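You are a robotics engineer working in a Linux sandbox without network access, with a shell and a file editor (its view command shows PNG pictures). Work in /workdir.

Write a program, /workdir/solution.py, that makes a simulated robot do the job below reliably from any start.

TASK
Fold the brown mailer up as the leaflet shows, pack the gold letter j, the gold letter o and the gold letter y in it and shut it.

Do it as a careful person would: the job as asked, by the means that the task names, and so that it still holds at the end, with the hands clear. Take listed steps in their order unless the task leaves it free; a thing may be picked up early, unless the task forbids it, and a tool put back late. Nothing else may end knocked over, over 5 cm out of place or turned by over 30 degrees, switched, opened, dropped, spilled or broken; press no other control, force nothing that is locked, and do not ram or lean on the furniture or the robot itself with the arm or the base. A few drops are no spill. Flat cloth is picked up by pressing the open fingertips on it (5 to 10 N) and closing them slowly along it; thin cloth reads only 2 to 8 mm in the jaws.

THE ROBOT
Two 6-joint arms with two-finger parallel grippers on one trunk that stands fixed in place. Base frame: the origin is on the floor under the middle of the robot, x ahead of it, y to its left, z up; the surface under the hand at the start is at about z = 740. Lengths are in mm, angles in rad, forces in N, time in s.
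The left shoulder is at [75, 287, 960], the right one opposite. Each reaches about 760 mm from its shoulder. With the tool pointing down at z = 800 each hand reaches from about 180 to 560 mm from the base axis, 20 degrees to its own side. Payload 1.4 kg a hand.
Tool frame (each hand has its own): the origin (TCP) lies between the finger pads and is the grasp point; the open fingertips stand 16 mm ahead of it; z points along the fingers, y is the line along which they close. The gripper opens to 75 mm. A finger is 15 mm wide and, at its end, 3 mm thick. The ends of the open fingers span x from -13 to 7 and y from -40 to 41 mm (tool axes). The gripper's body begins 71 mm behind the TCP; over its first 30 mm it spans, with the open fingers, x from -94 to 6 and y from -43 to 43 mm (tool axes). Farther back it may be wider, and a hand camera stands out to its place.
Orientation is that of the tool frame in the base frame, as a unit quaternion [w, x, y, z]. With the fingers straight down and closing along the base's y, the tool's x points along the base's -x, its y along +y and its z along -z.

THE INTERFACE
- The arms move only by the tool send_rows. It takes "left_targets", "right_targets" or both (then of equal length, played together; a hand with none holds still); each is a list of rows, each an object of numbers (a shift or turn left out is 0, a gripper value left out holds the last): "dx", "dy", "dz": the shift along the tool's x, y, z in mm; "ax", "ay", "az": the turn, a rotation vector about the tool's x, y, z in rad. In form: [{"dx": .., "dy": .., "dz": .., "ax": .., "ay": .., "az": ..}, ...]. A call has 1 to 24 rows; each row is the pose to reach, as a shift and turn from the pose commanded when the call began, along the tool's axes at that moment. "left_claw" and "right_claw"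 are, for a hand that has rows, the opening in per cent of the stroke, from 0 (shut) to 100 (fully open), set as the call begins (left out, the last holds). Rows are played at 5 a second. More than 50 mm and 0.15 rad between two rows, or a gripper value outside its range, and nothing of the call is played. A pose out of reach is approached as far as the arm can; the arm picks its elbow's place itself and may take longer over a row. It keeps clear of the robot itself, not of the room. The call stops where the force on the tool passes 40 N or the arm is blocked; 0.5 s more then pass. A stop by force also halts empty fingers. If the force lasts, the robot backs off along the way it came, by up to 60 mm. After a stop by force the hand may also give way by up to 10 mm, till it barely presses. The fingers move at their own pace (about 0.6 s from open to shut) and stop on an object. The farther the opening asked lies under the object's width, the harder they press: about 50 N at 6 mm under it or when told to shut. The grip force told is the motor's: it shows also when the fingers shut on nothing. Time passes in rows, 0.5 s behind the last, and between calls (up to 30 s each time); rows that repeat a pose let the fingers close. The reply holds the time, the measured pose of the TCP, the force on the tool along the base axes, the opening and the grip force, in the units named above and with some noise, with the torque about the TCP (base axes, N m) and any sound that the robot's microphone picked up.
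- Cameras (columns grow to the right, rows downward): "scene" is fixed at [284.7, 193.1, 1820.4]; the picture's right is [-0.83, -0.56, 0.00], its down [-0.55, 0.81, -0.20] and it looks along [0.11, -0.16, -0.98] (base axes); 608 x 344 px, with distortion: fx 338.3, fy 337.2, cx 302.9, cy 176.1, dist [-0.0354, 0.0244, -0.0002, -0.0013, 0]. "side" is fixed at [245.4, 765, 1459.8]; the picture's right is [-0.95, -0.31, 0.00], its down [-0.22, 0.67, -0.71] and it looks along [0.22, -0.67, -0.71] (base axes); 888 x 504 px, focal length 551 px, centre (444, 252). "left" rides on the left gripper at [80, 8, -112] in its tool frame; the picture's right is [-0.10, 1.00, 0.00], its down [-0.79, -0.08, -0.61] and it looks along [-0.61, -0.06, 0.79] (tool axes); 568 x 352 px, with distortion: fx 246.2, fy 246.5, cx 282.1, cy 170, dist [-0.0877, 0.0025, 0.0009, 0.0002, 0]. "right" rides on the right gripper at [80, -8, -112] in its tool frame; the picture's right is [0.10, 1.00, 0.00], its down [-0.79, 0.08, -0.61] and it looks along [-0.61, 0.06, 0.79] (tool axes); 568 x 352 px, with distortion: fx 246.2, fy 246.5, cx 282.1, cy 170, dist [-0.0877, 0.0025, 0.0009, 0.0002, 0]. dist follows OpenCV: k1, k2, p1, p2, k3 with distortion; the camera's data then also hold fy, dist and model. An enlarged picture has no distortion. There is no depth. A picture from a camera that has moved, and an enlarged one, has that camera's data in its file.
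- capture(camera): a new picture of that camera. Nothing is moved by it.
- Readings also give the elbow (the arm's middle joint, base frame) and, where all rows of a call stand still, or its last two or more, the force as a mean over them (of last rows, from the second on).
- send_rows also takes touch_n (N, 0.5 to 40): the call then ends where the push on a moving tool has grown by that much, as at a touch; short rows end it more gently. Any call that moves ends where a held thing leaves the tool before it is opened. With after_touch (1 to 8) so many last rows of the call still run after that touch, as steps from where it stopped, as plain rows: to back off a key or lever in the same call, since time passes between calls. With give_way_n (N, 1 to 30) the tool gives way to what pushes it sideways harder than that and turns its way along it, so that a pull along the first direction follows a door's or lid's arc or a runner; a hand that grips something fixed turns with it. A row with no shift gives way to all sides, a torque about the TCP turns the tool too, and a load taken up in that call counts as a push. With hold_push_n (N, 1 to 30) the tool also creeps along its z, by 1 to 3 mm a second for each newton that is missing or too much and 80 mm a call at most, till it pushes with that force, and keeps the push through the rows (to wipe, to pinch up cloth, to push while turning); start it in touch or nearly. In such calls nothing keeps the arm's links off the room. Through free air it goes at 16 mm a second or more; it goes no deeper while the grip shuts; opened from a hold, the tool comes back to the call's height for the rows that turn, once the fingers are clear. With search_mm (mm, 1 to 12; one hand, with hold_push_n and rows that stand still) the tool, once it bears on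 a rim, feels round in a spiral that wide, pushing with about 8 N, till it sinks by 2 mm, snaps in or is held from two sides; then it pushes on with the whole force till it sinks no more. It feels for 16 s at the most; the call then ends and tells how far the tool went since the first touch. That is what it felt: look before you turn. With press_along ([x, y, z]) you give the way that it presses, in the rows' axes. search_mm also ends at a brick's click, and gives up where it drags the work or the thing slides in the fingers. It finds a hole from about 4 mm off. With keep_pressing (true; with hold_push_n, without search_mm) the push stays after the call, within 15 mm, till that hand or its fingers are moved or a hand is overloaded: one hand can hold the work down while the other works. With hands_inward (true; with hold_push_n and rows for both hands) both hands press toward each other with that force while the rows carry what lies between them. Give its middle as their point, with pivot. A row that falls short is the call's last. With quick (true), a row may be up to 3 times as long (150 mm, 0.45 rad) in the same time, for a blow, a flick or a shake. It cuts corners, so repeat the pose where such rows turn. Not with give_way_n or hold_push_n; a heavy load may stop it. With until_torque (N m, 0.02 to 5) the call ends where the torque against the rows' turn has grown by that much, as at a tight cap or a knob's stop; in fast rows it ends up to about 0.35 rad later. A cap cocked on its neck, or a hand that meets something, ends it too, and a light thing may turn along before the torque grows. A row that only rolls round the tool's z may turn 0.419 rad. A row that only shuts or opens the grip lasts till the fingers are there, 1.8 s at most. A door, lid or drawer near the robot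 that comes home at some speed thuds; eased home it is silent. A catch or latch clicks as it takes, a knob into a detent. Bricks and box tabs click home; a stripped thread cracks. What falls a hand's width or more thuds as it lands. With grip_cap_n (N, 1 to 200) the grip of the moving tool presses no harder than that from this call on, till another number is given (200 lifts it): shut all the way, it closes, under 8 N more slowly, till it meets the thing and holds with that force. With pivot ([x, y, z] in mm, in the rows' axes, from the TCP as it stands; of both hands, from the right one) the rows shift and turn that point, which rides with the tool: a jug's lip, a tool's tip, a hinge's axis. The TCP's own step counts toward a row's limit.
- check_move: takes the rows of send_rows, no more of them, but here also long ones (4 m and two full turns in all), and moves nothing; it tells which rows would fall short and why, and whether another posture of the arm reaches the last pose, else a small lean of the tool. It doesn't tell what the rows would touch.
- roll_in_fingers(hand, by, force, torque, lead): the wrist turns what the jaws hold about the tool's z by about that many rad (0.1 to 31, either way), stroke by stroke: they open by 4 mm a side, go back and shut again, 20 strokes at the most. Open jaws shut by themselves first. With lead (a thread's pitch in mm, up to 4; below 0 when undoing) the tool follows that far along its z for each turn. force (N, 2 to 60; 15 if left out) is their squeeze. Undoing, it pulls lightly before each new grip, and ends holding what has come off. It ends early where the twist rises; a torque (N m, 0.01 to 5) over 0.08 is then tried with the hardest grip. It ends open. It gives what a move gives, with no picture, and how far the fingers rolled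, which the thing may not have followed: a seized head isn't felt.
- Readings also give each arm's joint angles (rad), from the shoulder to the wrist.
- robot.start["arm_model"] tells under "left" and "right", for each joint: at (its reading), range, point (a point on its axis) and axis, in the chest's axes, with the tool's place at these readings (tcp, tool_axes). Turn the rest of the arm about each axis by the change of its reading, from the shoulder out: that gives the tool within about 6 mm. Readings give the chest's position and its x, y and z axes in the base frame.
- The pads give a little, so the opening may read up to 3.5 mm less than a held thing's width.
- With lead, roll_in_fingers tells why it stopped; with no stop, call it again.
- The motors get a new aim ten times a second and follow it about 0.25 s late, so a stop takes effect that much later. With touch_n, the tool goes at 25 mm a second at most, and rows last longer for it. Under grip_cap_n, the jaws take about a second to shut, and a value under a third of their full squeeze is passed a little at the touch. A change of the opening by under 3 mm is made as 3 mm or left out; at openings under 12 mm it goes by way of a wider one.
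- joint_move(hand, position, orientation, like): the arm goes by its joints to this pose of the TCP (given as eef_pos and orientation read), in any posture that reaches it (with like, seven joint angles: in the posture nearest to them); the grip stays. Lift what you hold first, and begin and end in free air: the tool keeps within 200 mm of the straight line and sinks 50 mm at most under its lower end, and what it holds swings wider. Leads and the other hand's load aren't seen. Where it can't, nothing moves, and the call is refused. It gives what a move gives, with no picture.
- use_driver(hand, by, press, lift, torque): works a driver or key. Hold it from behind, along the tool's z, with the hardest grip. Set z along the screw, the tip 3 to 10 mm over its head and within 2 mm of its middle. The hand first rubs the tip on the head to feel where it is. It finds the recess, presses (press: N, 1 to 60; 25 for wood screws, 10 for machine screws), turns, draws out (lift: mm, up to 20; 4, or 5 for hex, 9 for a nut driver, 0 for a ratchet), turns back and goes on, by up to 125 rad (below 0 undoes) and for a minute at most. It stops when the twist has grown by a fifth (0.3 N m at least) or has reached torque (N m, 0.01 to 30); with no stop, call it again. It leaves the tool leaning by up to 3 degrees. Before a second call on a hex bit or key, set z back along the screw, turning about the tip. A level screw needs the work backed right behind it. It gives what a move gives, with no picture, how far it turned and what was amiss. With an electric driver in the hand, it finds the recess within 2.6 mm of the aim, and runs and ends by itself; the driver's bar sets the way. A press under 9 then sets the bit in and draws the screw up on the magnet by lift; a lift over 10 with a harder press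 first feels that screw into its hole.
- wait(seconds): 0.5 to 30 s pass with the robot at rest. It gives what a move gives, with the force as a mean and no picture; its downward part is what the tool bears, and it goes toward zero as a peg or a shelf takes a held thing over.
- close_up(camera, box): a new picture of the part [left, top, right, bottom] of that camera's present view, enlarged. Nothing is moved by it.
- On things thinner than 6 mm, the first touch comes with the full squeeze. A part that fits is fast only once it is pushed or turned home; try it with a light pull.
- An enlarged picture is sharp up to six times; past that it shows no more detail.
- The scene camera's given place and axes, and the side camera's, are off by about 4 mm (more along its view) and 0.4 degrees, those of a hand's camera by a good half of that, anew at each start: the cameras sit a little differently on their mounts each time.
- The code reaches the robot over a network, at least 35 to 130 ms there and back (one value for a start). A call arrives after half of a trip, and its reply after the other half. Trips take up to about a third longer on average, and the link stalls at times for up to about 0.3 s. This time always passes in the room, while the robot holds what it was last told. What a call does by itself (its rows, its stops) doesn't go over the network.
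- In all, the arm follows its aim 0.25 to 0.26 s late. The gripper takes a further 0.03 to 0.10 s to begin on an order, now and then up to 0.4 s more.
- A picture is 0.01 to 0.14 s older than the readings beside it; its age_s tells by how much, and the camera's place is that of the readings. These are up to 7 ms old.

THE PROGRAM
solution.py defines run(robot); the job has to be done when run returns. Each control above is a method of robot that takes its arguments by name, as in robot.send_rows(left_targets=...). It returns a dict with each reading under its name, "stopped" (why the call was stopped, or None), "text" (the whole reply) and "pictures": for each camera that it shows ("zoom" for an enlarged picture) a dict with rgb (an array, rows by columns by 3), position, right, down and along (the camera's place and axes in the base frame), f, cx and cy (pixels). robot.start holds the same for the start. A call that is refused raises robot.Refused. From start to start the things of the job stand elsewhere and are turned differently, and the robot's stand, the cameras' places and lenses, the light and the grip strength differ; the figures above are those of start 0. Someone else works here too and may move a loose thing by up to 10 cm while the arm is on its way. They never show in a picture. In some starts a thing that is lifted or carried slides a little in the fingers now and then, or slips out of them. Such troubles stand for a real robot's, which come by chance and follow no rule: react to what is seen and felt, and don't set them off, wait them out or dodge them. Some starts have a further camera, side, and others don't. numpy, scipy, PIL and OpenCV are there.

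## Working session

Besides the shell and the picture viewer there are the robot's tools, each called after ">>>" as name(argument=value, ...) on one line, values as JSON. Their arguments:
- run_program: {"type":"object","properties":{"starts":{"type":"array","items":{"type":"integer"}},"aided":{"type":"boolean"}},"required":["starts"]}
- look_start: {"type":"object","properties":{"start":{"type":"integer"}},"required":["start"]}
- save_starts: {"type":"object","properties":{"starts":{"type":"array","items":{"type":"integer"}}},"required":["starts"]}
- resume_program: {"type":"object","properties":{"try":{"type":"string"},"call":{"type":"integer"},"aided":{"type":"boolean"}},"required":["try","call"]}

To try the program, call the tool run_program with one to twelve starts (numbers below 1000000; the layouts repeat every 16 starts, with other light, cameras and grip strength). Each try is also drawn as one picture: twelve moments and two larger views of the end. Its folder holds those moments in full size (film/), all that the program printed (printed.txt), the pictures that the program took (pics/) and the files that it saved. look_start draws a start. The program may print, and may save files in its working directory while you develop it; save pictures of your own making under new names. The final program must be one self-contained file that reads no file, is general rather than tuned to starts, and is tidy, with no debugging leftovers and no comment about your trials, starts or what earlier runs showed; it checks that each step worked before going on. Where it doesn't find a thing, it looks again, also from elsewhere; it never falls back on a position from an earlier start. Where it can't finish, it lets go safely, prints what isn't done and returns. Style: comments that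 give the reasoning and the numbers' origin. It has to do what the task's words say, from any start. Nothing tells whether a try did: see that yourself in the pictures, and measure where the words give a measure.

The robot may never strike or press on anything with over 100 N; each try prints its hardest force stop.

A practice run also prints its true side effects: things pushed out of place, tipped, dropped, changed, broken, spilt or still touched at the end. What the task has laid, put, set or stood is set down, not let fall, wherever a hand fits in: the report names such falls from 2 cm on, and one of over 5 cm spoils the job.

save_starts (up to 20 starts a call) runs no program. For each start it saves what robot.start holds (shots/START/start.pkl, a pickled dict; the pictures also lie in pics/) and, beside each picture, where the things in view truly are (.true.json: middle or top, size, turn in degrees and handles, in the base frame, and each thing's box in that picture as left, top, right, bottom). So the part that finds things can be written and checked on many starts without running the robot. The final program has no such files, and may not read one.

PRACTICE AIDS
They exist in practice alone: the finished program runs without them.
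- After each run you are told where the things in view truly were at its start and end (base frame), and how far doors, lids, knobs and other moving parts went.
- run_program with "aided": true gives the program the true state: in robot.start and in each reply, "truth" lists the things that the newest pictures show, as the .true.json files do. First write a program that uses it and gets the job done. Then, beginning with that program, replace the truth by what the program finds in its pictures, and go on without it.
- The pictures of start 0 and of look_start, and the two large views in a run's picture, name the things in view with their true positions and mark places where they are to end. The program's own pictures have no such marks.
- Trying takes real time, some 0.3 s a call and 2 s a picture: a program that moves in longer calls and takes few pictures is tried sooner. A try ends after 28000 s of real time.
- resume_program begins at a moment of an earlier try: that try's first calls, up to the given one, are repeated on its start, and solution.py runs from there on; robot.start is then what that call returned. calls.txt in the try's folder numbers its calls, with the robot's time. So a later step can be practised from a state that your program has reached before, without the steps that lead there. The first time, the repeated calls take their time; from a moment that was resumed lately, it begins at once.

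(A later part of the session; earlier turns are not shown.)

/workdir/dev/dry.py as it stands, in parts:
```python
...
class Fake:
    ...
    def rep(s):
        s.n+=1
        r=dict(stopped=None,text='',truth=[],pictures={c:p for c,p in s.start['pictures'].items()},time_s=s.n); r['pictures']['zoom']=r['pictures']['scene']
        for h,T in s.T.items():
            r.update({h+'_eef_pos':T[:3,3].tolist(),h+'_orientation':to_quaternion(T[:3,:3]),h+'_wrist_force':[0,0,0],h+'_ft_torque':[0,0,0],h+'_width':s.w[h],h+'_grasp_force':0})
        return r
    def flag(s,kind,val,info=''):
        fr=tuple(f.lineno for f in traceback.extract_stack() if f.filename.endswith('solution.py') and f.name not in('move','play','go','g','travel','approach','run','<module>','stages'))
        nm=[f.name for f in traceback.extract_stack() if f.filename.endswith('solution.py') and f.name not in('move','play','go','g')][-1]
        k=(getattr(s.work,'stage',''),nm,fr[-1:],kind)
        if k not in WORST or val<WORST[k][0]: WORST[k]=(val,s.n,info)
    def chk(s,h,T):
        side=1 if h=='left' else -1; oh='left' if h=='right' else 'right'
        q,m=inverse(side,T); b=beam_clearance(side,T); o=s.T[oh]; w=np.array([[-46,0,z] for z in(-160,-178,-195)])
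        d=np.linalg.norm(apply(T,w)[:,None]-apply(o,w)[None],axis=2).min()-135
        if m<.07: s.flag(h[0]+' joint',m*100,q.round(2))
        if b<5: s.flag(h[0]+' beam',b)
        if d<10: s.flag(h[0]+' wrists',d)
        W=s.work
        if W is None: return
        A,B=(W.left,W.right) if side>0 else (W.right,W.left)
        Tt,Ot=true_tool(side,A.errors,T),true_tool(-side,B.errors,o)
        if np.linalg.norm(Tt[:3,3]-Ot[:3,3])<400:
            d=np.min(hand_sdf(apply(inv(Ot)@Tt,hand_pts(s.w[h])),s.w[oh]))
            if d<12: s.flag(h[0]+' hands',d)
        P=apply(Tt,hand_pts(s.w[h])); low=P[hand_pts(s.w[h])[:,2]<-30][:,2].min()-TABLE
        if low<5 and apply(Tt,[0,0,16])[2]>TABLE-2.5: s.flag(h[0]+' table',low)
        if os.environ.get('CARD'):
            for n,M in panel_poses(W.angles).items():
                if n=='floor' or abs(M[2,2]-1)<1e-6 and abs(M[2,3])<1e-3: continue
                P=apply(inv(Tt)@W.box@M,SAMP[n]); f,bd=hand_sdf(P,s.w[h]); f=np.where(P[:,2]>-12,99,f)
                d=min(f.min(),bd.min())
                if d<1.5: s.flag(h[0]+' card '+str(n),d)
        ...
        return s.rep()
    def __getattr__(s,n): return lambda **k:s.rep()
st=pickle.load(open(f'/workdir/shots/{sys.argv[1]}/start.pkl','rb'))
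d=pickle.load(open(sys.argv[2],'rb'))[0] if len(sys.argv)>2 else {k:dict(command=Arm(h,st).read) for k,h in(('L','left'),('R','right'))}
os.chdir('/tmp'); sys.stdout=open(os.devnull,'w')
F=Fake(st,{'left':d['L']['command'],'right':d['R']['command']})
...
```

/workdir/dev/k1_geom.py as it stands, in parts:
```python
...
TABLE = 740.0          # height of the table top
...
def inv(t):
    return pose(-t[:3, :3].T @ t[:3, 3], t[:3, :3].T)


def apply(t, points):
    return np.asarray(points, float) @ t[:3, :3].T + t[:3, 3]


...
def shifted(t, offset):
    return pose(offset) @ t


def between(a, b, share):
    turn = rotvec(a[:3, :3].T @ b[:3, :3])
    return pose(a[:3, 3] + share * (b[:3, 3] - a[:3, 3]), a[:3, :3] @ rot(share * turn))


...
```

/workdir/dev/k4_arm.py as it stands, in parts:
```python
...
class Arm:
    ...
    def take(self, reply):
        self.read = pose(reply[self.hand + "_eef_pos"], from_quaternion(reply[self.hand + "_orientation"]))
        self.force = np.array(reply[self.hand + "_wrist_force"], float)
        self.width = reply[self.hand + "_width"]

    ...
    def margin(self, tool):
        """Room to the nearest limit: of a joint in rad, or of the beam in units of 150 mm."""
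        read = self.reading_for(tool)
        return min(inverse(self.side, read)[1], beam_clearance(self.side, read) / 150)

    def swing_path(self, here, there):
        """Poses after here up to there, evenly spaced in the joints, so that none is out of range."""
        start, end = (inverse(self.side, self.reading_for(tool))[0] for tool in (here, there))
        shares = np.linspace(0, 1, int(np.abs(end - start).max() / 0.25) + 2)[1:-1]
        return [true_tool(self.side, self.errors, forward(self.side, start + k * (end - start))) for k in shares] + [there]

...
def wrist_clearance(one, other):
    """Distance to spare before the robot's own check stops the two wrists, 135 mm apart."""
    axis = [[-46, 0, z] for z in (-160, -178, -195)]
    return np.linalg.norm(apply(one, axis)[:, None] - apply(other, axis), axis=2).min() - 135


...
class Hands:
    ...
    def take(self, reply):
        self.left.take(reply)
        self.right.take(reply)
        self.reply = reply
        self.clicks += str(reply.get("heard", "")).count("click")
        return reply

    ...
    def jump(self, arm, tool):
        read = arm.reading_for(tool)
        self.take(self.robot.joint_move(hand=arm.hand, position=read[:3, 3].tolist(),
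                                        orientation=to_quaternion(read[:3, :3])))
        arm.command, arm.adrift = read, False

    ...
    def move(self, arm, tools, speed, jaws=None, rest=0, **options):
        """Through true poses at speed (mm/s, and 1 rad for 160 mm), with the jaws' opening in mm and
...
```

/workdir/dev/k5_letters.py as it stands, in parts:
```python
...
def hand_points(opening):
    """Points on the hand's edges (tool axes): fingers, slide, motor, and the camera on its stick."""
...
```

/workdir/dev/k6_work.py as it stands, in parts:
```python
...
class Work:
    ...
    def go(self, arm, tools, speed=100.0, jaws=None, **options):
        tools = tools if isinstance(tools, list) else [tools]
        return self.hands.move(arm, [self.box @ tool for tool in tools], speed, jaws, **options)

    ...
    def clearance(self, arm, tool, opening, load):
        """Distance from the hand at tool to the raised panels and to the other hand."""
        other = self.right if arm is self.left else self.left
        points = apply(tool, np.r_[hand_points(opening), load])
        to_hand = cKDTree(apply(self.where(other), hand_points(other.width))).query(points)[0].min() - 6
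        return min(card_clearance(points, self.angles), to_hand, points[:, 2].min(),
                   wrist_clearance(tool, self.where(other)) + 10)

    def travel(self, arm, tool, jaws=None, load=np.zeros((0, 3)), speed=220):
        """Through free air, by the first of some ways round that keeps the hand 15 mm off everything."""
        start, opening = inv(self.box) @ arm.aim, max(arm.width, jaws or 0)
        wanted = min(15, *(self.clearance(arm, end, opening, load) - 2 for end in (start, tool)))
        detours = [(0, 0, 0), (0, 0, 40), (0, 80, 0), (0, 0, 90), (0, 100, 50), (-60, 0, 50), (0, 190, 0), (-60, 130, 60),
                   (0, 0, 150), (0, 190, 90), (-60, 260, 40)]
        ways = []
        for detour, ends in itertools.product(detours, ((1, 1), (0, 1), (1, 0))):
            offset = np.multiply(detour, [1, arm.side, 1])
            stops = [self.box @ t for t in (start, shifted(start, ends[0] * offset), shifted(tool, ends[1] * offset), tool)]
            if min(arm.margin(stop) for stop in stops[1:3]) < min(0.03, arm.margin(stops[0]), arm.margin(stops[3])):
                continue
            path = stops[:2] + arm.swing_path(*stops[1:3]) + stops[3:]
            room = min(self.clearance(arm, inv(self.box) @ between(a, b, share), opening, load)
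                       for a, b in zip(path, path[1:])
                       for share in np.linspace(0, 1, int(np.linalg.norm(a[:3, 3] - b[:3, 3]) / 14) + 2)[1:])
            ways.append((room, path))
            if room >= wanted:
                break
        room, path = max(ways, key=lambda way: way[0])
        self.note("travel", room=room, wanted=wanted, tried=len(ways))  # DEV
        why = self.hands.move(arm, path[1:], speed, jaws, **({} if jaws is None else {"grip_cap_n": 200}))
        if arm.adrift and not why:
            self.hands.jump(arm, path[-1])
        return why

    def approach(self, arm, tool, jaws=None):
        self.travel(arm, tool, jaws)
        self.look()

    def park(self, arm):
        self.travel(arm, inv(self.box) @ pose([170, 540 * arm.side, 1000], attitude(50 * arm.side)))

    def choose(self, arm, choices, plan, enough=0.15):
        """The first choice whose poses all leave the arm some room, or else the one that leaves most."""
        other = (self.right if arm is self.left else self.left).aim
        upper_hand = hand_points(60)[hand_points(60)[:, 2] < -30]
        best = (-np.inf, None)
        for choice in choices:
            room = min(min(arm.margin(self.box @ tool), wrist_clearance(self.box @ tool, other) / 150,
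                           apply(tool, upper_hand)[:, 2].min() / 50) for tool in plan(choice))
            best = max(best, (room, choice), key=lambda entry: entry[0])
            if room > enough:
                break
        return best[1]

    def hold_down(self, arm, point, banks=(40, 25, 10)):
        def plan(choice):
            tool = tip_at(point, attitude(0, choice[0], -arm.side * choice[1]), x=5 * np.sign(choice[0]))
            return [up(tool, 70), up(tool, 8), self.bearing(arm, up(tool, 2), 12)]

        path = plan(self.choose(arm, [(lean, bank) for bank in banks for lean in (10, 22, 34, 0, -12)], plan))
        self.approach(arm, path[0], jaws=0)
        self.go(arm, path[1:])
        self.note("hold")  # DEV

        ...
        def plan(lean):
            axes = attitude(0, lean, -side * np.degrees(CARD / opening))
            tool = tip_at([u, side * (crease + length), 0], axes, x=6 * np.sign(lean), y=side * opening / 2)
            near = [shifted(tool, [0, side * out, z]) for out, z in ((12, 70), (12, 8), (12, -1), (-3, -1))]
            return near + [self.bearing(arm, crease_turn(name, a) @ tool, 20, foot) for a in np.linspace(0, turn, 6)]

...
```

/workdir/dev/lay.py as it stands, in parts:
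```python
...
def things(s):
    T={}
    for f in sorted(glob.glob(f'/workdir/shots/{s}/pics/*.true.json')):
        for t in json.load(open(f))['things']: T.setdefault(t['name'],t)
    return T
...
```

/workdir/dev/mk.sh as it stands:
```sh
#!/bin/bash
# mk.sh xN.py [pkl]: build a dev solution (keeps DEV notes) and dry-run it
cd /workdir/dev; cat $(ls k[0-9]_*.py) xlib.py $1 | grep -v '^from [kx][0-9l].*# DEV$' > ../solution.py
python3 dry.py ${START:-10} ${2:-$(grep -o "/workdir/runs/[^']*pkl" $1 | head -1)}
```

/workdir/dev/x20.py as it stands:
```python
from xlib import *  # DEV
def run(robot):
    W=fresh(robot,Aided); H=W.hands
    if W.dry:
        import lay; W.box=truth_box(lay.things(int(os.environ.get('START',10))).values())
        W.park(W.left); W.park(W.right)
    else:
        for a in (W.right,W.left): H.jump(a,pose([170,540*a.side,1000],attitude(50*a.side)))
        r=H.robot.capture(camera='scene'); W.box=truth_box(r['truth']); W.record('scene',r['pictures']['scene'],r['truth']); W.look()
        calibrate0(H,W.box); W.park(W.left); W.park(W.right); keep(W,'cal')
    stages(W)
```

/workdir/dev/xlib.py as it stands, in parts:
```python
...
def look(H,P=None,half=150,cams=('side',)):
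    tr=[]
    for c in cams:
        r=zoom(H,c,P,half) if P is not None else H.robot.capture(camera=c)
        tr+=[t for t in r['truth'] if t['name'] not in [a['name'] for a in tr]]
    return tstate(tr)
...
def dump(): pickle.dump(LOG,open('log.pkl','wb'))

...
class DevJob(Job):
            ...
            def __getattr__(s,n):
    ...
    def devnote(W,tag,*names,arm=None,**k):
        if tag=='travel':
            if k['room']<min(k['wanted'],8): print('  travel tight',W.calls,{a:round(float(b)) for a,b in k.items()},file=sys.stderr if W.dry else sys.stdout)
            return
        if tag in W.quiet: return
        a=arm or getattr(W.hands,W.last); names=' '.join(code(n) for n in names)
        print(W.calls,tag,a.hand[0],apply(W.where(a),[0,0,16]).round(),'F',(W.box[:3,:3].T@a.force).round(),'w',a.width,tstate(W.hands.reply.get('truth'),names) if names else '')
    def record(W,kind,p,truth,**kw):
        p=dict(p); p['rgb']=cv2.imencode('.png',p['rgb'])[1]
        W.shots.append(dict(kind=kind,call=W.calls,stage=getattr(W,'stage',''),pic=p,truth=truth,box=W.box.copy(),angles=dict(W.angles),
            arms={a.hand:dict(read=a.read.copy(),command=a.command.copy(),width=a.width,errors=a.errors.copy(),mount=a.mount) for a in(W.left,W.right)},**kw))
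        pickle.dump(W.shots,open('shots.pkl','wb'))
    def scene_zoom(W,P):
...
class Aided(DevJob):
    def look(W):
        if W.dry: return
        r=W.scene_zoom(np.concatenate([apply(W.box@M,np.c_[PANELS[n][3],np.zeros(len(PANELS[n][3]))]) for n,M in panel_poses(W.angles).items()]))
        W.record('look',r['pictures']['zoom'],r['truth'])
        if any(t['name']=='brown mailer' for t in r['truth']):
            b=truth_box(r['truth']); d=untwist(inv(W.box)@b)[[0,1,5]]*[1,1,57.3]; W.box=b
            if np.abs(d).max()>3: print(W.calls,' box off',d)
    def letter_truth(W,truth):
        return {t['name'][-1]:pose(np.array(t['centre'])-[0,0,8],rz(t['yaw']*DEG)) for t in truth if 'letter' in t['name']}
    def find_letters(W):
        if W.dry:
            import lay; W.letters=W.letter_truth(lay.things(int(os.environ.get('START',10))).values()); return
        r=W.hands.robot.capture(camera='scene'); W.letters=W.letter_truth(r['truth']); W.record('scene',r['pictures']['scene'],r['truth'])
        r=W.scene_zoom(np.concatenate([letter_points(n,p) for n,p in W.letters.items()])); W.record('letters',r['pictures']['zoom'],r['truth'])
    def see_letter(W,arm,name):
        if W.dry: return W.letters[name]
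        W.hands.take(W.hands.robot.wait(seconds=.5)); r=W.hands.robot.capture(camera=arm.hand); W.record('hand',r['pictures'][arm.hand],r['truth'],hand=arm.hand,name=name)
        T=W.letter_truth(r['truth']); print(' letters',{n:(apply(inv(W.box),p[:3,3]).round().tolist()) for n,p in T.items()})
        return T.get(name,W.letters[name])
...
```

>>> run_program(starts=[1,9,12,15], aided=true)

```text
start 1: the program crashed; ended at 3 s after 4 calls; force stops 0; side effects: none; picture: runs/046_start1/film.png
truly, at the start (base frame, mm): brown mailer middle [452.0, 265.0, 741.0], turned -81.0 degrees; gold letter j middle [440.0, -59.0, 757.0], turned 97.0 degrees; brown mailer inside top [456.0, 266.0, 743.0], turned -81.0 degrees; gold letter o middle [528.0, -49.0, 757.0], turned 97.0 degrees; gold letter y middle [615.0, -38.0, 757.0], turned 97.0 degrees; brown mailer front wall middle [354.0, 250.0, 741.0], turned to 0.0 degrees (shut 90.0, open 0.0); brown mailer right front ear middle [374.0, 129.0, 741.0], turned to -0.0 degrees (shut 90.0, open 0.0); brown mailer left front ear middle [336.0, 371.0, 741.0], turned to -0.0 degrees (shut 90.0, open 0.0); brown mailer right outer wall middle [473.0, 131.0, 741.0], turned to 0.0 degrees (shut 90.0, open 0.0); brown mailer left outer wall middle [431.0, 400.0, 741.0], turned to 0.0 degrees (shut 90.0, open 0.0); brown mailer right wall top middle [479.0, 91.0, 741.0], turned to 0.0 degrees (shut 90.0, open 0.0); brown mailer back wall middle [550.0, 281.0, 741.0], turned to -0.0 degrees (shut 90.0, open 0.0); brown mailer left wall top middle [424.0, 440.0, 741.0], turned to 0.0 degrees (shut 90.0, open 0.0); brown mailer right inner wall middle [485.0, 51.0, 741.0], turned to 0.0 degrees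 (shut 90.0, open 0.0); brown mailer right back ear middle [567.0, 159.0, 741.0], turned to 0.0 degrees (shut 90.0, open 0.0); brown mailer left inner wall middle [418.0, 480.0, 741.0], turned to 0.0 degrees (shut 90.0, open 0.0)
truly, at the end (base frame, mm): brown mailer middle [452.0, 265.0, 741.0], turned -81.0 degrees; gold letter j middle [440.0, -59.0, 757.0], turned 97.0 degrees; brown mailer inside top [456.0, 266.0, 743.0], turned -81.0 degrees; gold letter o middle [528.0, -49.0, 757.0], turned 97.0 degrees; gold letter y middle [615.0, -38.0, 757.0], turned 97.0 degrees; brown mailer left front ear middle [336.0, 371.0, 741.0], turned to -0.0 degrees (shut 90.0, open 0.0); brown mailer left inner wall middle [418.0, 480.0, 741.0], turned to 0.0 degrees (shut 90.0, open 0.0); brown mailer left wall top middle [424.0, 440.0, 741.0], turned to 0.0 degrees (shut 90.0, open 0.0); brown mailer left outer wall middle [431.0, 400.0, 741.0], turned to 0.0 degrees (shut 90.0, open 0.0); brown mailer front wall middle [354.0, 250.0, 741.0], turned to 0.0 degrees (shut 90.0, open 0.0)
truly, parts that move: brown mailer front wall turns from 90 (shut) to 0 (open) degrees: 0 at the start, 0 to 0 on the way, 0 at the end; brown mailer right front ear turns from 90 (shut) to 0 (open) degrees: -0 at the start, -0 to -0 on the way, -0 at the end; brown mailer left front ear turns from 90 (shut) to 0 (open) degrees: -0 at the start, -0 to -0 on the way, -0 at the end; brown mailer right outer wall turns from 90 (shut) to 0 (open) degrees: 0 at the start, 0 to 0 on the way, 0 at the end; brown mailer left outer wall turns from 90 (shut) to 0 (open) degrees: 0 at the start, 0 to 0 on the way, 0 at the end; brown mailer right wall top turns from 90 (shut) to 0 (open) degrees: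 0 at the start, 0 to 0 on the way, 0 at the end; brown mailer back wall turns from 90 (shut) to 0 (open) degrees: -0 at the start, -0 to -0 on the way, -0 at the end; brown mailer left wall top turns from 90 (shut) to 0 (open) degrees: 0 at the start, 0 to 0 on the way, 0 at the end
Traceback (most recent call last):
  File "solution.py", line 1374, in run
    r=H.robot.capture(camera='scene'); W.box=truth_box(r['truth']); W.record('scene',r['pictures']['scene'],r['truth']); W.look()
                                                                                                                         ~~~~~~^^
  File "solution.py", line 1336, in look
    r=W.scene_zoom(np.concatenate([apply(W.box@M,np.c_[PANELS[n][3],np.zeros(len(PANELS[n][3]))]) for n,M in panel_poses(W.angles).items()]))
  File "solution.py", line 1332, in scene_zoom
    return W.hands.take(W.hands.robot.close_up(camera='scene',box=b.tolist()))
           ~~~~~~~~~~~~^^^^^^^^^^^^^^^^^^^^^^^^^^^^^^^^^^^^^^^^^^^^^^^^^^^^^^^
  File "solution.py", line 455, in take
    self.left.take(reply)
    ~~~~~~~~~~~~~~^^^^^^^
  File "solution.py", line 364, in take
    self.read = pose(reply[self.hand + "_eef_pos"], from_quaternion(reply[self.hand + "_orientation"]))
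                     ~~~~~^^^^^^^^^^^^^^^^^^^^^^^^
KeyError: 'left_eef_pos'

start 9: the program crashed; ended at 4 s after 4 calls; force stops 0; side effects: none; picture: runs/046_start9/film.png
truly, at the start (base frame, mm): brown mailer middle [282.0, 52.0, 741.0], turned -106.0 degrees; gold letter j middle [532.0, -318.0, 757.0], turned -100.0 degrees; brown mailer inside top [285.0, 51.0, 743.0], turned -106.0 degrees; gold letter o middle [445.0, -302.0, 757.0], turned -100.0 degrees; gold letter y middle [359.0, -287.0, 757.0], turned -100.0 degrees; brown mailer right outer wall middle [244.0, -79.0, 741.0], turned to 0.0 degrees (shut 90.0, open 0.0); brown mailer back wall middle [377.0, 24.0, 741.0], turned to -0.0 degrees (shut 90.0, open 0.0); brown mailer front wall middle [187.0, 79.0, 741.0], turned to 0.0 degrees (shut 90.0, open 0.0); brown mailer right back ear middle [341.0, -93.0, 741.0], turned to 0.0 degrees (shut 90.0, open 0.0); brown mailer right front ear middle [154.0, -39.0, 741.0], turned to -0.0 degrees (shut 90.0, open 0.0); order board middle [445.0, -302.0, 744.0], turned -100.0 degrees; brown mailer right wall top middle [232.0, -118.0, 741.0], turned to 0.0 degrees (shut 90.0, open 0.0); brown mailer left outer wall middle [320.0, 182.0, 741.0], turned to 0.0 degrees (shut 90.0, open 0.0); brown mailer right inner wall middle [221.0, -157.0, 741.0], turned to 0.0 degrees (shut 90.0, open 0.0); brown mailer left back ear middle [410.0, 142.0, 741.0], turned to 0.0 degrees (shut 90.0, open 0.0); brown mailer left front ear middle [222.0, 197.0, 741.0], turned to -0.0 degrees (shut 90.0, open 0.0)
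truly, at the end (base frame, mm): brown mailer middle [282.0, 52.0, 741.0], turned -106.0 degrees; gold letter j middle [532.0, -318.0, 757.0], turned -100.0 degrees; brown mailer inside top [285.0, 51.0, 743.0], turned -106.0 degrees; gold letter o middle [445.0, -302.0, 757.0], turned -100.0 degrees; gold letter y middle [359.0, -287.0, 757.0], turned -100.0 degrees; brown mailer left inner wall middle [342.0, 260.0, 741.0], turned to 0.0 degrees (shut 90.0, open 0.0); brown mailer left front ear middle [222.0, 197.0, 741.0], turned to -0.0 degrees (shut 90.0, open 0.0); brown mailer left wall top middle [331.0, 221.0, 741.0], turned to 0.0 degrees (shut 90.0, open 0.0); order board middle [445.0, -302.0, 744.0], turned -100.0 degrees
truly, parts that move: brown mailer right outer wall turns from 90 (shut) to 0 (open) degrees: 0 at the start, 0 to 0 on the way, 0 at the end; brown mailer back wall turns from 90 (shut) to 0 (open) degrees: -0 at the start, -0 to -0 on the way, -0 at the end; brown mailer front wall turns from 90 (shut) to 0 (open) degrees: 0 at the start, 0 to 0 on the way, 0 at the end; brown mailer right back ear turns from 90 (shut) to 0 (open) degrees: 0 at the start, 0 to 0 on the way, 0 at the end; brown mailer right front ear turns from 90 (shut) to 0 (open) degrees: -0 at the start, -0 to -0 on the way, -0 at the end; brown mailer right wall top turns from 90 (shut) to 0 (open) degrees: 0 at the start, 0 to 0 on the way, 0 at the end; brown mailer left outer wall turns from 90 (shut) to 0 (open) degrees: 0 at the start, 0 to 0 on the way, 0 at the end; brown mailer right inner wall turns from 90 (shut) to 0 (open) degrees: 0 at the start, 0 to 0 on the way, 0 at the end
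Traceback (most recent call last):
  File "solution.py", line 1374, in run
    r=H.robot.capture(camera='scene'); W.box=truth_box(r['truth']); W.record('scene',r['pictures']['scene'],r['truth']); W.look()
                                                                                                                         ~~~~~~^^
  File "solution.py", line 1336, in look
    r=W.scene_zoom(np.concatenate([apply(W.box@M,np.c_[PANELS[n][3],np.zeros(len(PANELS[n][3]))]) for n,M in panel_poses(W.angles).items()]))
  File "solution.py", line 1332, in scene_zoom
    return W.hands.take(W.hands.robot.close_up(camera='scene',box=b.tolist()))
           ~~~~~~~~~~~~^^^^^^^^^^^^^^^^^^^^^^^^^^^^^^^^^^^^^^^^^^^^^^^^^^^^^^^
  File "solution.py", line 455, in take
    self.left.take(reply)
    ~~~~~~~~~~~~~~^^^^^^^
  File "solution.py", line 364, in take
    self.read = pose(reply[self.hand + "_eef_pos"], from_quaternion(reply[self.hand + "_orientation"]))
                     ~~~~~^^^^^^^^^^^^^^^^^^^^^^^^
KeyError: 'left_eef_pos'

start 12: the program crashed; ended at 3 s after 4 calls; force stops 0; side effects: none; picture: runs/046_start12/film.png
truly, at the start (base frame, mm): brown mailer middle [412.0, 170.0, 741.0], turned -68.0 degrees; gold letter j middle [549.0, -147.0, 757.0], turned -92.0 degrees; brown mailer inside top [416.0, 171.0, 743.0], turned -68.0 degrees; gold letter o middle [462.0, -144.0, 757.0], turned -92.0 degrees; gold letter y middle [374.0, -140.0, 757.0], turned -92.0 degrees; brown mailer front wall middle [321.0, 132.0, 741.0], turned to 0.0 degrees (shut 90.0, open 0.0); brown mailer left front ear middle [275.0, 246.0, 741.0], turned to -0.0 degrees (shut 90.0, open 0.0); brown mailer right front ear middle [369.0, 19.0, 741.0], turned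 to -0.0 degrees (shut 90.0, open 0.0); brown mailer left outer wall middle [360.0, 296.0, 741.0], turned to 0.0 degrees (shut 90.0, open 0.0); brown mailer left wall top middle [345.0, 333.0, 741.0], turned to 0.0 degrees (shut 90.0, open 0.0); brown mailer right outer wall middle [464.0, 44.0, 741.0], turned to 0.0 degrees (shut 90.0, open 0.0); brown mailer back wall middle [504.0, 208.0, 741.0], turned to -0.0 degrees (shut 90.0, open 0.0); brown mailer left inner wall middle [329.0, 370.0, 741.0], turned to 0.0 degrees (shut 90.0, open 0.0); brown mailer left back ear middle [456.0, 320.0, 741.0], turned to 0.0 degrees (shut 90.0, open 0.0); brown mailer right wall top middle [480.0, 6.0, 741.0], turned to 0.0 degrees (shut 90.0, open 0.0); brown mailer right back ear middle [549.0, 94.0, 741.0], turned to 0.0 degrees (shut 90.0, open 0.0)
truly, at the end (base frame, mm): brown mailer middle [412.0, 170.0, 741.0], turned -68.0 degrees; gold letter j middle [549.0, -147.0, 757.0], turned -92.0 degrees; brown mailer inside top [416.0, 171.0, 743.0], turned -68.0 degrees; gold letter o middle [462.0, -144.0, 757.0], turned -92.0 degrees; gold letter y middle [374.0, -140.0, 757.0], turned -92.0 degrees; brown mailer left inner wall middle [329.0, 370.0, 741.0], turned to 0.0 degrees (shut 90.0, open 0.0); brown mailer left wall top middle [345.0, 333.0, 741.0], turned to 0.0 degrees (shut 90.0, open 0.0); brown mailer left outer wall middle [360.0, 296.0, 741.0], turned to 0.0 degrees (shut 90.0, open 0.0); brown mailer left front ear middle [275.0, 246.0, 741.0], turned to -0.0 degrees (shut 90.0, open 0.0); brown mailer left back ear middle [456.0, 320.0, 741.0], turned to 0.0 degrees (shut 90.0, open 0.0)
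truly, parts that move: brown mailer front wall turns from 90 (shut) to 0 (open) degrees: 0 at the start, 0 to 0 on the way, 0 at the end; brown mailer left front ear turns from 90 (shut) to 0 (open) degrees: -0 at the start, -0 to -0 on the way, -0 at the end; brown mailer right front ear turns from 90 (shut) to 0 (open) degrees: -0 at the start, -0 to -0 on the way, -0 at the end; brown mailer left outer wall turns from 90 (shut) to 0 (open) degrees: 0 at the start, 0 to 0 on the way, 0 at the end; brown mailer left wall top turns from 90 (shut) to 0 (open) degrees: 0 at the start, 0 to 0 on the way, 0 at the end; brown mailer right outer wall turns from 90 (shut) to 0 (open) degrees: 0 at the start, 0 to 0 on the way, 0 at the end; brown mailer back wall turns from 90 (shut) to 0 (open) degrees: -0 at the start, -0 to -0 on the way, -0 at the end; brown mailer left inner wall turns from 90 (shut) to 0 (open) degrees: 0 at the start, 0 to 0 on the way, 0 at the end
Traceback (most recent call last):
  File "solution.py", line 1374, in run
    r=H.robot.capture(camera='scene'); W.box=truth_box(r['truth']); W.record('scene',r['pictures']['scene'],r['truth']); W.look()
                                                                                                                         ~~~~~~^^
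  File "solution.py", line 1336, in look
    r=W.scene_zoom(np.concatenate([apply(W.box@M,np.c_[PANELS[n][3],np.zeros(len(PANELS[n][3]))]) for n,M in panel_poses(W.angles).items()]))
  File "solution.py", line 1332, in scene_zoom
    return W.hands.take(W.hands.robot.close_up(camera='scene',box=b.tolist()))
           ~~~~~~~~~~~~^^^^^^^^^^^^^^^^^^^^^^^^^^^^^^^^^^^^^^^^^^^^^^^^^^^^^^^
  File "solution.py", line 455, in take
    self.left.take(reply)
    ~~~~~~~~~~~~~~^^^^^^^
  File "solution.py", line 364, in take
    self.read = pose(reply[self.hand + "_eef_pos"], from_quaternion(reply[self.hand + "_orientation"]))
                     ~~~~~^^^^^^^^^^^^^^^^^^^^^^^^
KeyError: 'left_eef_pos'

start 15: the program crashed; ended at 4 s after 4 calls; force stops 0; side effects: none; picture: runs/046_start15/film.png
truly, at the start (base frame, mm): brown mailer middle [364.0, 119.0, 741.0], turned -82.0 degrees; gold letter j middle [487.0, -324.0, 757.0], turned -130.0 degrees; brown mailer inside top [368.0, 120.0, 743.0], turned -82.0 degrees; gold letter o middle [420.0, -267.0, 757.0], turned -130.0 degrees; gold letter y middle [352.0, -211.0, 757.0], turned -130.0 degrees; brown mailer front wall middle [267.0, 105.0, 741.0], turned to 0.0 degrees (shut 90.0, open 0.0); brown mailer right front ear middle [286.0, -16.0, 741.0], turned to -0.0 degrees (shut 90.0, open 0.0); brown mailer right inner wall middle [396.0, -96.0, 741.0], turned to 0.0 degrees (shut 90.0, open 0.0); brown mailer right wall top middle [390.0, -56.0, 741.0], turned to 0.0 degrees (shut 90.0, open 0.0); brown mailer left front ear middle [250.0, 226.0, 741.0], turned to -0.0 degrees (shut 90.0, open 0.0); brown mailer right outer wall middle [384.0, -15.0, 741.0], turned to 0.0 degrees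 (shut 90.0, open 0.0); order board middle [420.0, -267.0, 744.0], turned -130.0 degrees; brown mailer left outer wall middle [345.0, 254.0, 741.0], turned to 0.0 degrees (shut 90.0, open 0.0); brown mailer back wall middle [463.0, 133.0, 741.0], turned to -0.0 degrees (shut 90.0, open 0.0); brown mailer right back ear middle [479.0, 12.0, 741.0], turned to 0.0 degrees (shut 90.0, open 0.0); brown mailer left wall top middle [339.0, 294.0, 741.0], turned to 0.0 degrees (shut 90.0, open 0.0)
truly, at the end (base frame, mm): brown mailer middle [364.0, 119.0, 741.0], turned -82.0 degrees; gold letter j middle [487.0, -324.0, 757.0], turned -130.0 degrees; brown mailer inside top [368.0, 120.0, 743.0], turned -82.0 degrees; gold letter o middle [420.0, -267.0, 757.0], turned -130.0 degrees; gold letter y middle [352.0, -211.0, 757.0], turned -130.0 degrees; brown mailer left inner wall middle [333.0, 334.0, 741.0], turned to 0.0 degrees (shut 90.0, open 0.0); brown mailer left wall top middle [339.0, 294.0, 741.0], turned to 0.0 degrees (shut 90.0, open 0.0); brown mailer left front ear middle [250.0, 226.0, 741.0], turned to -0.0 degrees (shut 90.0, open 0.0); order board middle [420.0, -267.0, 744.0], turned -130.0 degrees; brown mailer left outer wall middle [345.0, 254.0, 741.0], turned to 0.0 degrees (shut 90.0, open 0.0)
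truly, parts that move: brown mailer front wall turns from 90 (shut) to 0 (open) degrees: 0 at the start, 0 to 0 on the way, 0 at the end; brown mailer right front ear turns from 90 (shut) to 0 (open) degrees: -0 at the start, -0 to -0 on the way, -0 at the end; brown mailer right inner wall turns from 90 (shut) to 0 (open) degrees: 0 at the start, 0 to 0 on the way, 0 at the end; brown mailer right wall top turns from 90 (shut) to 0 (open) degrees: 0 at the start, 0 to 0 on the way, 0 at the end; brown mailer left front ear turns from 90 (shut) to 0 (open) degrees: -0 at the start, -0 to -0 on the way, -0 at the end; brown mailer right outer wall turns from 90 (shut) to 0 (open) degrees: 0 at the start, 0 to 0 on the way, 0 at the end; brown mailer left outer wall turns from 90 (shut) to 0 (open) degrees: 0 at the start, 0 to 0 on the way, 0 at the end; brown mailer back wall turns from 90 (shut) to 0 (open) degrees: -0 at the start, -0 to -0 on the way, -0 at the end
Traceback (most recent call last):
  File "solution.py", line 1374, in run
    r=H.robot.capture(camera='scene'); W.box=truth_box(r['truth']); W.record('scene',r['pictures']['scene'],r['truth']); W.look()
                                                                                                                         ~~~~~~^^
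  File "solution.py", line 1336, in look
    r=W.scene_zoom(np.concatenate([apply(W.box@M,np.c_[PANELS[n][3],np.zeros(len(PANELS[n][3]))]) for n,M in panel_poses(W.angles).items()]))
  File "solution.py", line 1332, in scene_zoom
    return W.hands.take(W.hands.robot.close_up(camera='scene',box=b.tolist()))
           ~~~~~~~~~~~~^^^^^^^^^^^^^^^^^^^^^^^^^^^^^^^^^^^^^^^^^^^^^^^^^^^^^^^
  File "solution.py", line 455, in take
    self.left.take(reply)
    ~~~~~~~~~~~~~~^^^^^^^
  File "solution.py", line 364, in take
    self.read = pose(reply[self.hand + "_eef_pos"], from_quaternion(reply[self.hand + "_orientation"]))
                     ~~~~~^^^^^^^^^^^^^^^^^^^^^^^^
KeyError: 'left_eef_pos'
```

```bash
cd /workdir/dev; python3 - <<'E'
s=open('k6_work.py').read()
s=s.replace('''        upper_hand = hand_points(60)[hand_points(60)[:, 2] < -30]
''','').replace('''wrist_clearance(self.box @ tool, other) / 150,
                           apply(tool, upper_hand)[:, 2].min() / 50) for tool in plan(choice))''','''wrist_clearance(self.box @ tool, other) / 150)
                       for tool in plan(choice))''')
s=s.replace("for lean in (10, 22, 34, 0, -12)]","for lean in (10, 22, 34, 0, -12, 44)]")
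open('k6_work.py','w').write(s)
s=open('xlib.py').read()
s=s.replace("return W.hands.take(W.hands.robot.close_up(camera='scene',box=b.tolist()))","return W.hands.robot.close_up(camera='scene',box=b.tolist())")
s=s.replace("    def look(W):\n        if W.dry: return\n","    def look(W):\n")
s=s.replace("        pickle.dump(W.shots,open('shots.pkl','wb'))","        pickle.dump(W.shots[-1],open('shot%03d.pkl'%W.calls,'wb'))")
s=s.replace("        if W.dry: return W.letters[name]\n","").replace("""W.letters=W.letter_truth(lay.things(int(os.environ.get('START',10))).values()); return
        r=W.hands.robot.capture(camera='scene'); W.letters=W.letter_truth(r['truth']);""","""W.letters=W.letter_truth(lay.things(int(os.environ.get('START',10))).values())
        r=W.hands.robot.capture(camera='scene'); W.letters=W.letter_truth(r['truth']) or W.letters;""")
open('xlib.py','w').write(s)
s=open('dry.py').read()
s=s.replace("    def __getattr__(s,n): return lambda **k:s.rep()","    def capture(s,**k): return {a:b for a,b in s.rep().items() if a in('stopped','text','truth','pictures')}\n    close_up=capture\n    def __getattr__(s,n): return lambda **k:s.rep()")
s=s.replace("if low<5 and apply(Tt,[0,0,16])[2]>TABLE-2.5:","if low<5 and os.environ.get('CARD'):").replace("if d<10: s.flag(h[0]+' wrists',d)","if d<5: s.flag(h[0]+' wrists',d)").replace("if m<.07:","if m<.04:")
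s=s.replace("os.chdir('/tmp')","os.makedirs('/tmp/dry',exist_ok=True); os.chdir('/tmp/dry')")
open('dry.py','w').write(s)
E
./mk.sh x20.py >/tmp/c.txt 2>&1 & sleep 2; START=1 python3 dry.py 1 2>&1; wait; cat /tmp/c.txt; START=9 CARD=1 python3 dry.py 9 2>&1 | cut -c1-80
```

```text
dry ok, calls 402
dry ok, calls 401
!! first_ear pinch 830 l card ('back ear', 1) -1 call 24 
!! crease_flaps pinch 830 l card ('back ear', 1) -1 call 124 
!! crease_flaps slide 824 l card ('back ear', 1) -1 call 125 
!! left_wall pinch 830 l card ('front ear', 1) -1 call 140 
!! left_wall raise_wall 858 l card ('front ear', 1) -1 call 141 
!! left_wall raise_wall 864 l card ('front ear', 1) -1 call 142 
!! left_wall raise_wall 858 l card ('back ear', 1) -1 call 168 
!! left_wall pinch 830 l card ('back ear', 1) -1 call 159 
!! left_wall raise_wall 864 l card ('back ear', 1) -1 call 161 
!! left_wall prop_walls 920 r card ('wing', -1) -9 call 169 
!! left_wall prop_walls 924 r card ('wing', -1) -9 call 170 
!! left_wall roll_flap 946 l card ('inner', 1) -8 call 177 
!! left_wall roll_flap 959 l card ('front ear', 1) -1 call 187 
!! left_wall roll_flap 959 l card ('back ear', 1) -1 call 187 
!! left_wall roll_flap 959 l card ('outer', 1) -3 call 187 
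!! left_wall roll_flap 959 l card ('rim', 1) -3 call 187 
!! left_wall roll_flap 959 l card ('inner', 1) -9 call 187 
!! left_wall seat_tabs 967 l card ('front ear', 1) -4 call 198 
!! left_wall seat_tabs 967 l card ('back ear', 1) -2 call 208 
!! left_wall seat_tabs 967 l card ('outer', 1) -7 call 198 
!! left_wall seat_tabs 967 l card ('rim', 1) -7 call 188 
!! left_wall seat_tabs 967 l card ('inner', 1) -9 call 188 
!! left_wall seat_tabs 968 l card ('front ear', 1) -3 call 209 
!! left_wall seat_tabs 968 l card ('back ear', 1) -2 call 209 
!! left_wall seat_tabs 968 l card ('outer', 1) -1 call 194 
!! left_wall seat_tabs 968 l card ('rim', 1) -7 call 209 
!! left_wall seat_tabs 968 l card ('inner', 1) -9 call 219 
!! left_wall seat_tabs 969 l card ('front ear', 1) -9 call 190 
!! left_wall seat_tabs 969 l card ('back ear', 1) -4 call 215 
!! left_wall seat_tabs 969 l card ('outer', 1) -10 call 200 
!! left_wall seat_tabs 969 l card ('rim', 1) -10 call 190 
!! left_wall seat_tabs 969 l card ('inner', 1) -8 call 215 
!! left_wall seat_tabs 971 l card ('front ear', 1) -7 call 221 
!! left_wall seat_tabs 971 l card ('back ear', 1) -0 call 221 
!! left_wall seat_tabs 971 l card ('outer', 1) -5 call 221 
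!! left_wall seat_tabs 971 l card ('rim', 1) -9 call 221 
!! left_wall seat_tabs 971 l card ('inner', 1) -8 call 196 
!! left_wall seat_tabs 966 l card ('front ear', 1) -7 call 197 
!! left_wall seat_tabs 966 l card ('back ear', 1) -4 call 212 
!! left_wall seat_tabs 966 l card ('outer', 1) -9 call 212 
!! left_wall seat_tabs 966 l card ('rim', 1) -9 call 212 
!! left_wall seat_tabs 966 l card ('inner', 1) -5 call 197 
!! right_wall lift_off 757 r card ('wing', -1) -4 call 222 
!! right_wall right_wall 1143 l card ('front ear', 1) -8 call 224 
!! right_wall right_wall 1143 l card ('back ear', 1) -4 call 224 
!! right_wall right_wall 1143 l card ('outer', 1) -9 call 224 
!! right_wall right_wall 1143 l card ('rim', 1) -9 call 224 
!! right_wall right_wall 1143 l card ('inner', 1) -4 call 224 
!! right_wall right_wall 1144 l card ('front ear', 1) -1 call 225 
!! right_wall right_wall 1144 l card ('back ear', 1) -1 call 225 
!! right_wall right_wall 1144 l card ('outer', 1) -3 call 225 
!! right_wall right_wall 1144 l card ('rim', 1) -4 call 225 
!! right_wall right_wall 1144 l card ('inner', 1) -3 call 225 
!! right_wall slide 824 l card ('front ear', 1) -9 call 227 
!! right_wall slide 824 l card ('back ear', 1) -5 call 280 
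!! right_wall slide 824 l card ('outer', 1) -9 call 280 
!! right_wall slide 824 l card ('rim', 1) -10 call 280 
!! right_wall slide 824 l card ('inner', 1) -10 call 280 
!! right_wall roll_flap 946 r card ('inner', -1) -1 call 230 
!! right_wall roll_flap 959 r card ('front ear', -1) -1 call 240 
!! right_wall roll_flap 959 r card ('back ear', -1) -1 call 240 
!! right_wall roll_flap 959 r card ('outer', -1) -3 call 240 
!! right_wall roll_flap 959 r card ('rim', -1) -3 call 240 
!! right_wall roll_flap 959 r card ('inner', -1) -9 call 240 
!! right_wall seat_tabs 967 r card ('front ear', -1) -4 call 256 
!! right_wall seat_tabs 967 r card ('back ear', -1) -2 call 266 
!! right_wall seat_tabs 967 r card ('outer', -1) -7 call 256 
!! right_wall seat_tabs 967 r card ('rim', -1) -7 call 241 
!! right_wall seat_tabs 967 r card ('inner', -1) -9 call 241 
!! right_wall seat_tabs 968 r card ('front ear', -1) -3 call 272 
!! right_wall seat_tabs 968 r card ('back ear', -1) -2 call 272 
!! right_wall seat_tabs 968 r card ('outer', -1) -1 call 257 
!! right_wall seat_tabs 968 r card ('rim', -1) -7 call 272 
!! right_wall seat_tabs 968 r card ('inner', -1) -9 call 272 
!! right_wall seat_tabs 969 r card ('front ear', -1) -9 call 268 
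!! right_wall seat_tabs 969 r card ('back ear', -1) -4 call 258 
!! right_wall seat_tabs 969 r card ('outer', -1) -10 call 243 
!! right_wall seat_tabs 969 r card ('rim', -1) -10 call 243 
!! right_wall seat_tabs 969 r card ('inner', -1) -8 call 273 
!! right_wall seat_tabs 971 r card ('front ear', -1) -7 call 264 
!! right_wall seat_tabs 971 r card ('back ear', -1) -0 call 264 
!! right_wall seat_tabs 971 r card ('outer', -1) -6 call 264 
!! right_wall seat_tabs 971 r card ('rim', -1) -8 call 259 
!! right_wall seat_tabs 971 r card ('inner', -1) -8 call 254 
!! right_wall seat_tabs 966 r card ('front ear', -1) -7 call 255 
!! right_wall seat_tabs 966 r card ('back ear', -1) -4 call 265 
!! right_wall seat_tabs 966 r card ('outer', -1) -9 call 265 
!! right_wall seat_tabs 966 r card ('rim', -1) -9 call 265 
!! right_wall seat_tabs 966 r card ('inner', -1) -5 call 260 
!! right_wall leave_wall 977 r card ('outer', -1) -2 call 275 
!! right_wall leave_wall 977 r card ('rim', -1) -2 call 275 
!! right_wall leave_wall 978 r card ('outer', -1) 1 call 276 
!! right_wall leave_wall 978 r card ('rim', -1) 1 call 276 
!! right_wall slide 824 l card lid -12 call 280 
!! right_wall slide 824 l card ('wing', 1) -8 call 280 
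!! pack_letters travel 1189 r card lid -13 call 304 
!! pack_letters travel 1189 r card tuck -10 call 304 
!! pack_letters travel 1189 r card ('wing', -1) -13 call 304 
!! fold_wings hold_lid 991 l card lid 0 call 342 
!! fold_wings hold_lid 991 l card tuck -0 call 342 
!! fold_wings fold_wing 1016 r card ('wing', -1) 1 call 345 
!! fold_wings fold_wing 1017 r card ('wing', -1) -5 call 346 
!! fold_wings fold_wing 1019 r card lid -0 call 347 
!! fold_wings fold_wing 1019 r card tuck 1 call 347 
!! fold_wings fold_wing 1019 r card ('wing', -1) -0 call 347 
!! fold_wings fold_wing 1021 r card ('wing', -1) -1 call 348 
!! fold_wings hold_lid 991 r card lid 0 call 357 
!! fold_wings hold_lid 991 r card tuck -0 call 357 
!! fold_wings fold_wing 1016 l card ('wing', 1) 1 call 360 
!! fold_wings fold_wing 1017 l card ('wing', 1) -3 call 361 
!! fold_wings fold_wing 1019 l card lid -0 call 362 
!! fold_wings fold_wing 1019 l card tuck 0 call 362 
!! fold_wings crease_tuck 1035 r joint -8 call 370 [ 0.8  0.8  2.4 -1.6 -0.5 -1.
!! fold_wings crease_tuck 1038 r joint 1 call 371 [ 0.8  0.7  2.4 -1.5 -0.5 -1.6
!! fold_wings crease_tuck 1038 r card tuck -4 call 371 
!! close_lid follow 1047 l card tuck -13 call 387 
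!! close_lid follow 1047 l card lid -4 call 385 
!! close_lid shut_lid 1076 l card lid -3 call 398 
dry ok, calls 402
```

```bash
cd /workdir/dev; sed -n 1189p ../solution.py; sed -i "s/if k\['room'\]<min(k\['wanted'\],8):/if k['room']<6:/" xlib.py; ./mk.sh x20.py > /tmp/c.txt 2>&1 & sleep 2; START=9 CARD=1 python3 dry.py 9 2>&1 | cut -c1-80 | grep travel; wait; cat /tmp/c.txt
```

```text
        self.travel(arm, backed_off(grip(), 95), min(width + 22, 75))
  travel tight 304 {'room': 0, 'wanted': -2, 'tried': 1}
  travel tight 311 {'room': 6, 'wanted': 4, 'tried': 17}
  travel tight 327 {'room': 3, 'wanted': 1, 'tried': 22}
!! pack_letters travel 1189 r card lid -13 call 304 
!! pack_letters travel 1189 r card tuck -10 call 304 
!! pack_letters travel 1189 r card ('wing', -1) -13 call 304 
  travel tight 13 {'room': -45, 'wanted': -47, 'tried': 1}
  travel tight 37 {'room': -7, 'wanted': -9, 'tried': 1}
  travel tight 46 {'room': -29, 'wanted': -31, 'tried': 1}
  travel tight 55 {'room': -42, 'wanted': -44, 'tried': 1}
  travel tight 64 {'room': -17, 'wanted': -19, 'tried': 1}
  travel tight 73 {'room': -24, 'wanted': -26, 'tried': 1}
  travel tight 228 {'room': -1, 'wanted': -3, 'tried': 1}
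  travel tight 303 {'room': 0, 'wanted': -2, 'tried': 1}
  travel tight 310 {'room': 6, 'wanted': 4, 'tried': 17}
  travel tight 326 {'room': 3, 'wanted': 1, 'tried': 22}
dry ok, calls 401
```

```bash
cd /workdir/dev; python3 - <<'E'
s=open('k6_work.py').read()
old=s[s.index("    def travel(self"):s.index("    def approach(self")]
new='''    def travel(self, arm, tool, jaws=None, load=np.zeros((0, 3)), speed=220):
        """Through free air, by the first of some ways round that keeps the hand 15 mm off everything,
        or, near the ends, no closer than it is there.  The jaws shut on leaving, or open on arrival."""
        start = inv(self.box) @ arm.aim
        ends = [(end[:3, 3], self.clearance(arm, end, arm.width, load) - 3) for end in (start, tool)]

        def spare(place):
            wanted = min(15, *(room + 0.15 * np.linalg.norm(place[:3, 3] - at) for at, room in ends))
            return self.clearance(arm, place, arm.width, load) - wanted

        detours = [(0, 0, 0), (0, 0, 40), (0, 80, 0), (0, 0, 90), (0, 100, 50), (-60, 0, 50), (0, 190, 0), (-60, 130, 60),
                   (0, 0, 150), (0, 190, 90), (-60, 260, 40)]
        offsets = [np.multiply(detour, [1, arm.side, 1]) for detour in detours]
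        ways = []
        for i, k in sorted(itertools.product(range(len(offsets)), repeat=2), key=sum):
            stops = [self.box @ t for t in (start, shifted(start, offsets[i]), shifted(tool, offsets[k]), tool)]
            if min(arm.margin(stop) for stop in stops[1:3]) < min(0.03, arm.margin(stops[0]), arm.margin(stops[3])):
                continue
            path = stops[:2] + arm.swing_path(*stops[1:3]) + stops[3:]
            ways.append((min(spare(inv(self.box) @ between(a, b, share)) for a, b in zip(path, path[1:])
                             for share in np.linspace(0, 1, int(np.linalg.norm(a[:3, 3] - b[:3, 3]) / 14) + 2)[1:]), path))
            if ways[-1][0] >= 0:
                break
        room, path = max(ways, key=lambda way: way[0])
        self.note("travel", room=room, a=ends[0][1], b=ends[1][1], tried=len(ways))  # DEV
        shutting = jaws is not None and jaws < arm.width
        why = self.hands.move(arm, path[1:], speed, **({"jaws": jaws, "grip_cap_n": 200} if shutting else {}))
        if arm.adrift and not why:
            self.hands.jump(arm, path[-1])
        if jaws is not None and not shutting:
            self.go(arm, tool, jaws=jaws, grip_cap_n=200)
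        return why

'''
s=s.replace(old,new)
open('k6_work.py','w').write(s)
E
sed -i "s/if k\['room'\]<6:/if k['room']<0 or k['tried']>25:/" xlib.py; time ./mk.sh x20.py > /tmp/c.txt 2>&1 & sleep 2; START=9 CARD=1 python3 dry.py 9 2>&1 | cut -c1-80 | grep travel; wait; cat /tmp/c.txt
```

```text
  travel tight 323 {'room': 6, 'a': 11, 'b': 91, 'tried': 36}
  travel tight 339 {'room': 6, 'a': 7, 'b': 91, 'tried': 31}
  travel tight 346 {'room': 3, 'a': 32, 'b': 0, 'tried': 29}
  travel tight 323 {'room': 6, 'a': 11, 'b': 91, 'tried': 36}
  travel tight 339 {'room': 6, 'a': 7, 'b': 91, 'tried': 31}
  travel tight 346 {'room': 3, 'a': 32, 'b': 0, 'tried': 54}
dry ok, calls 423
real	0m48.331s
user	0m48.181s
sys	0m0.065s
```

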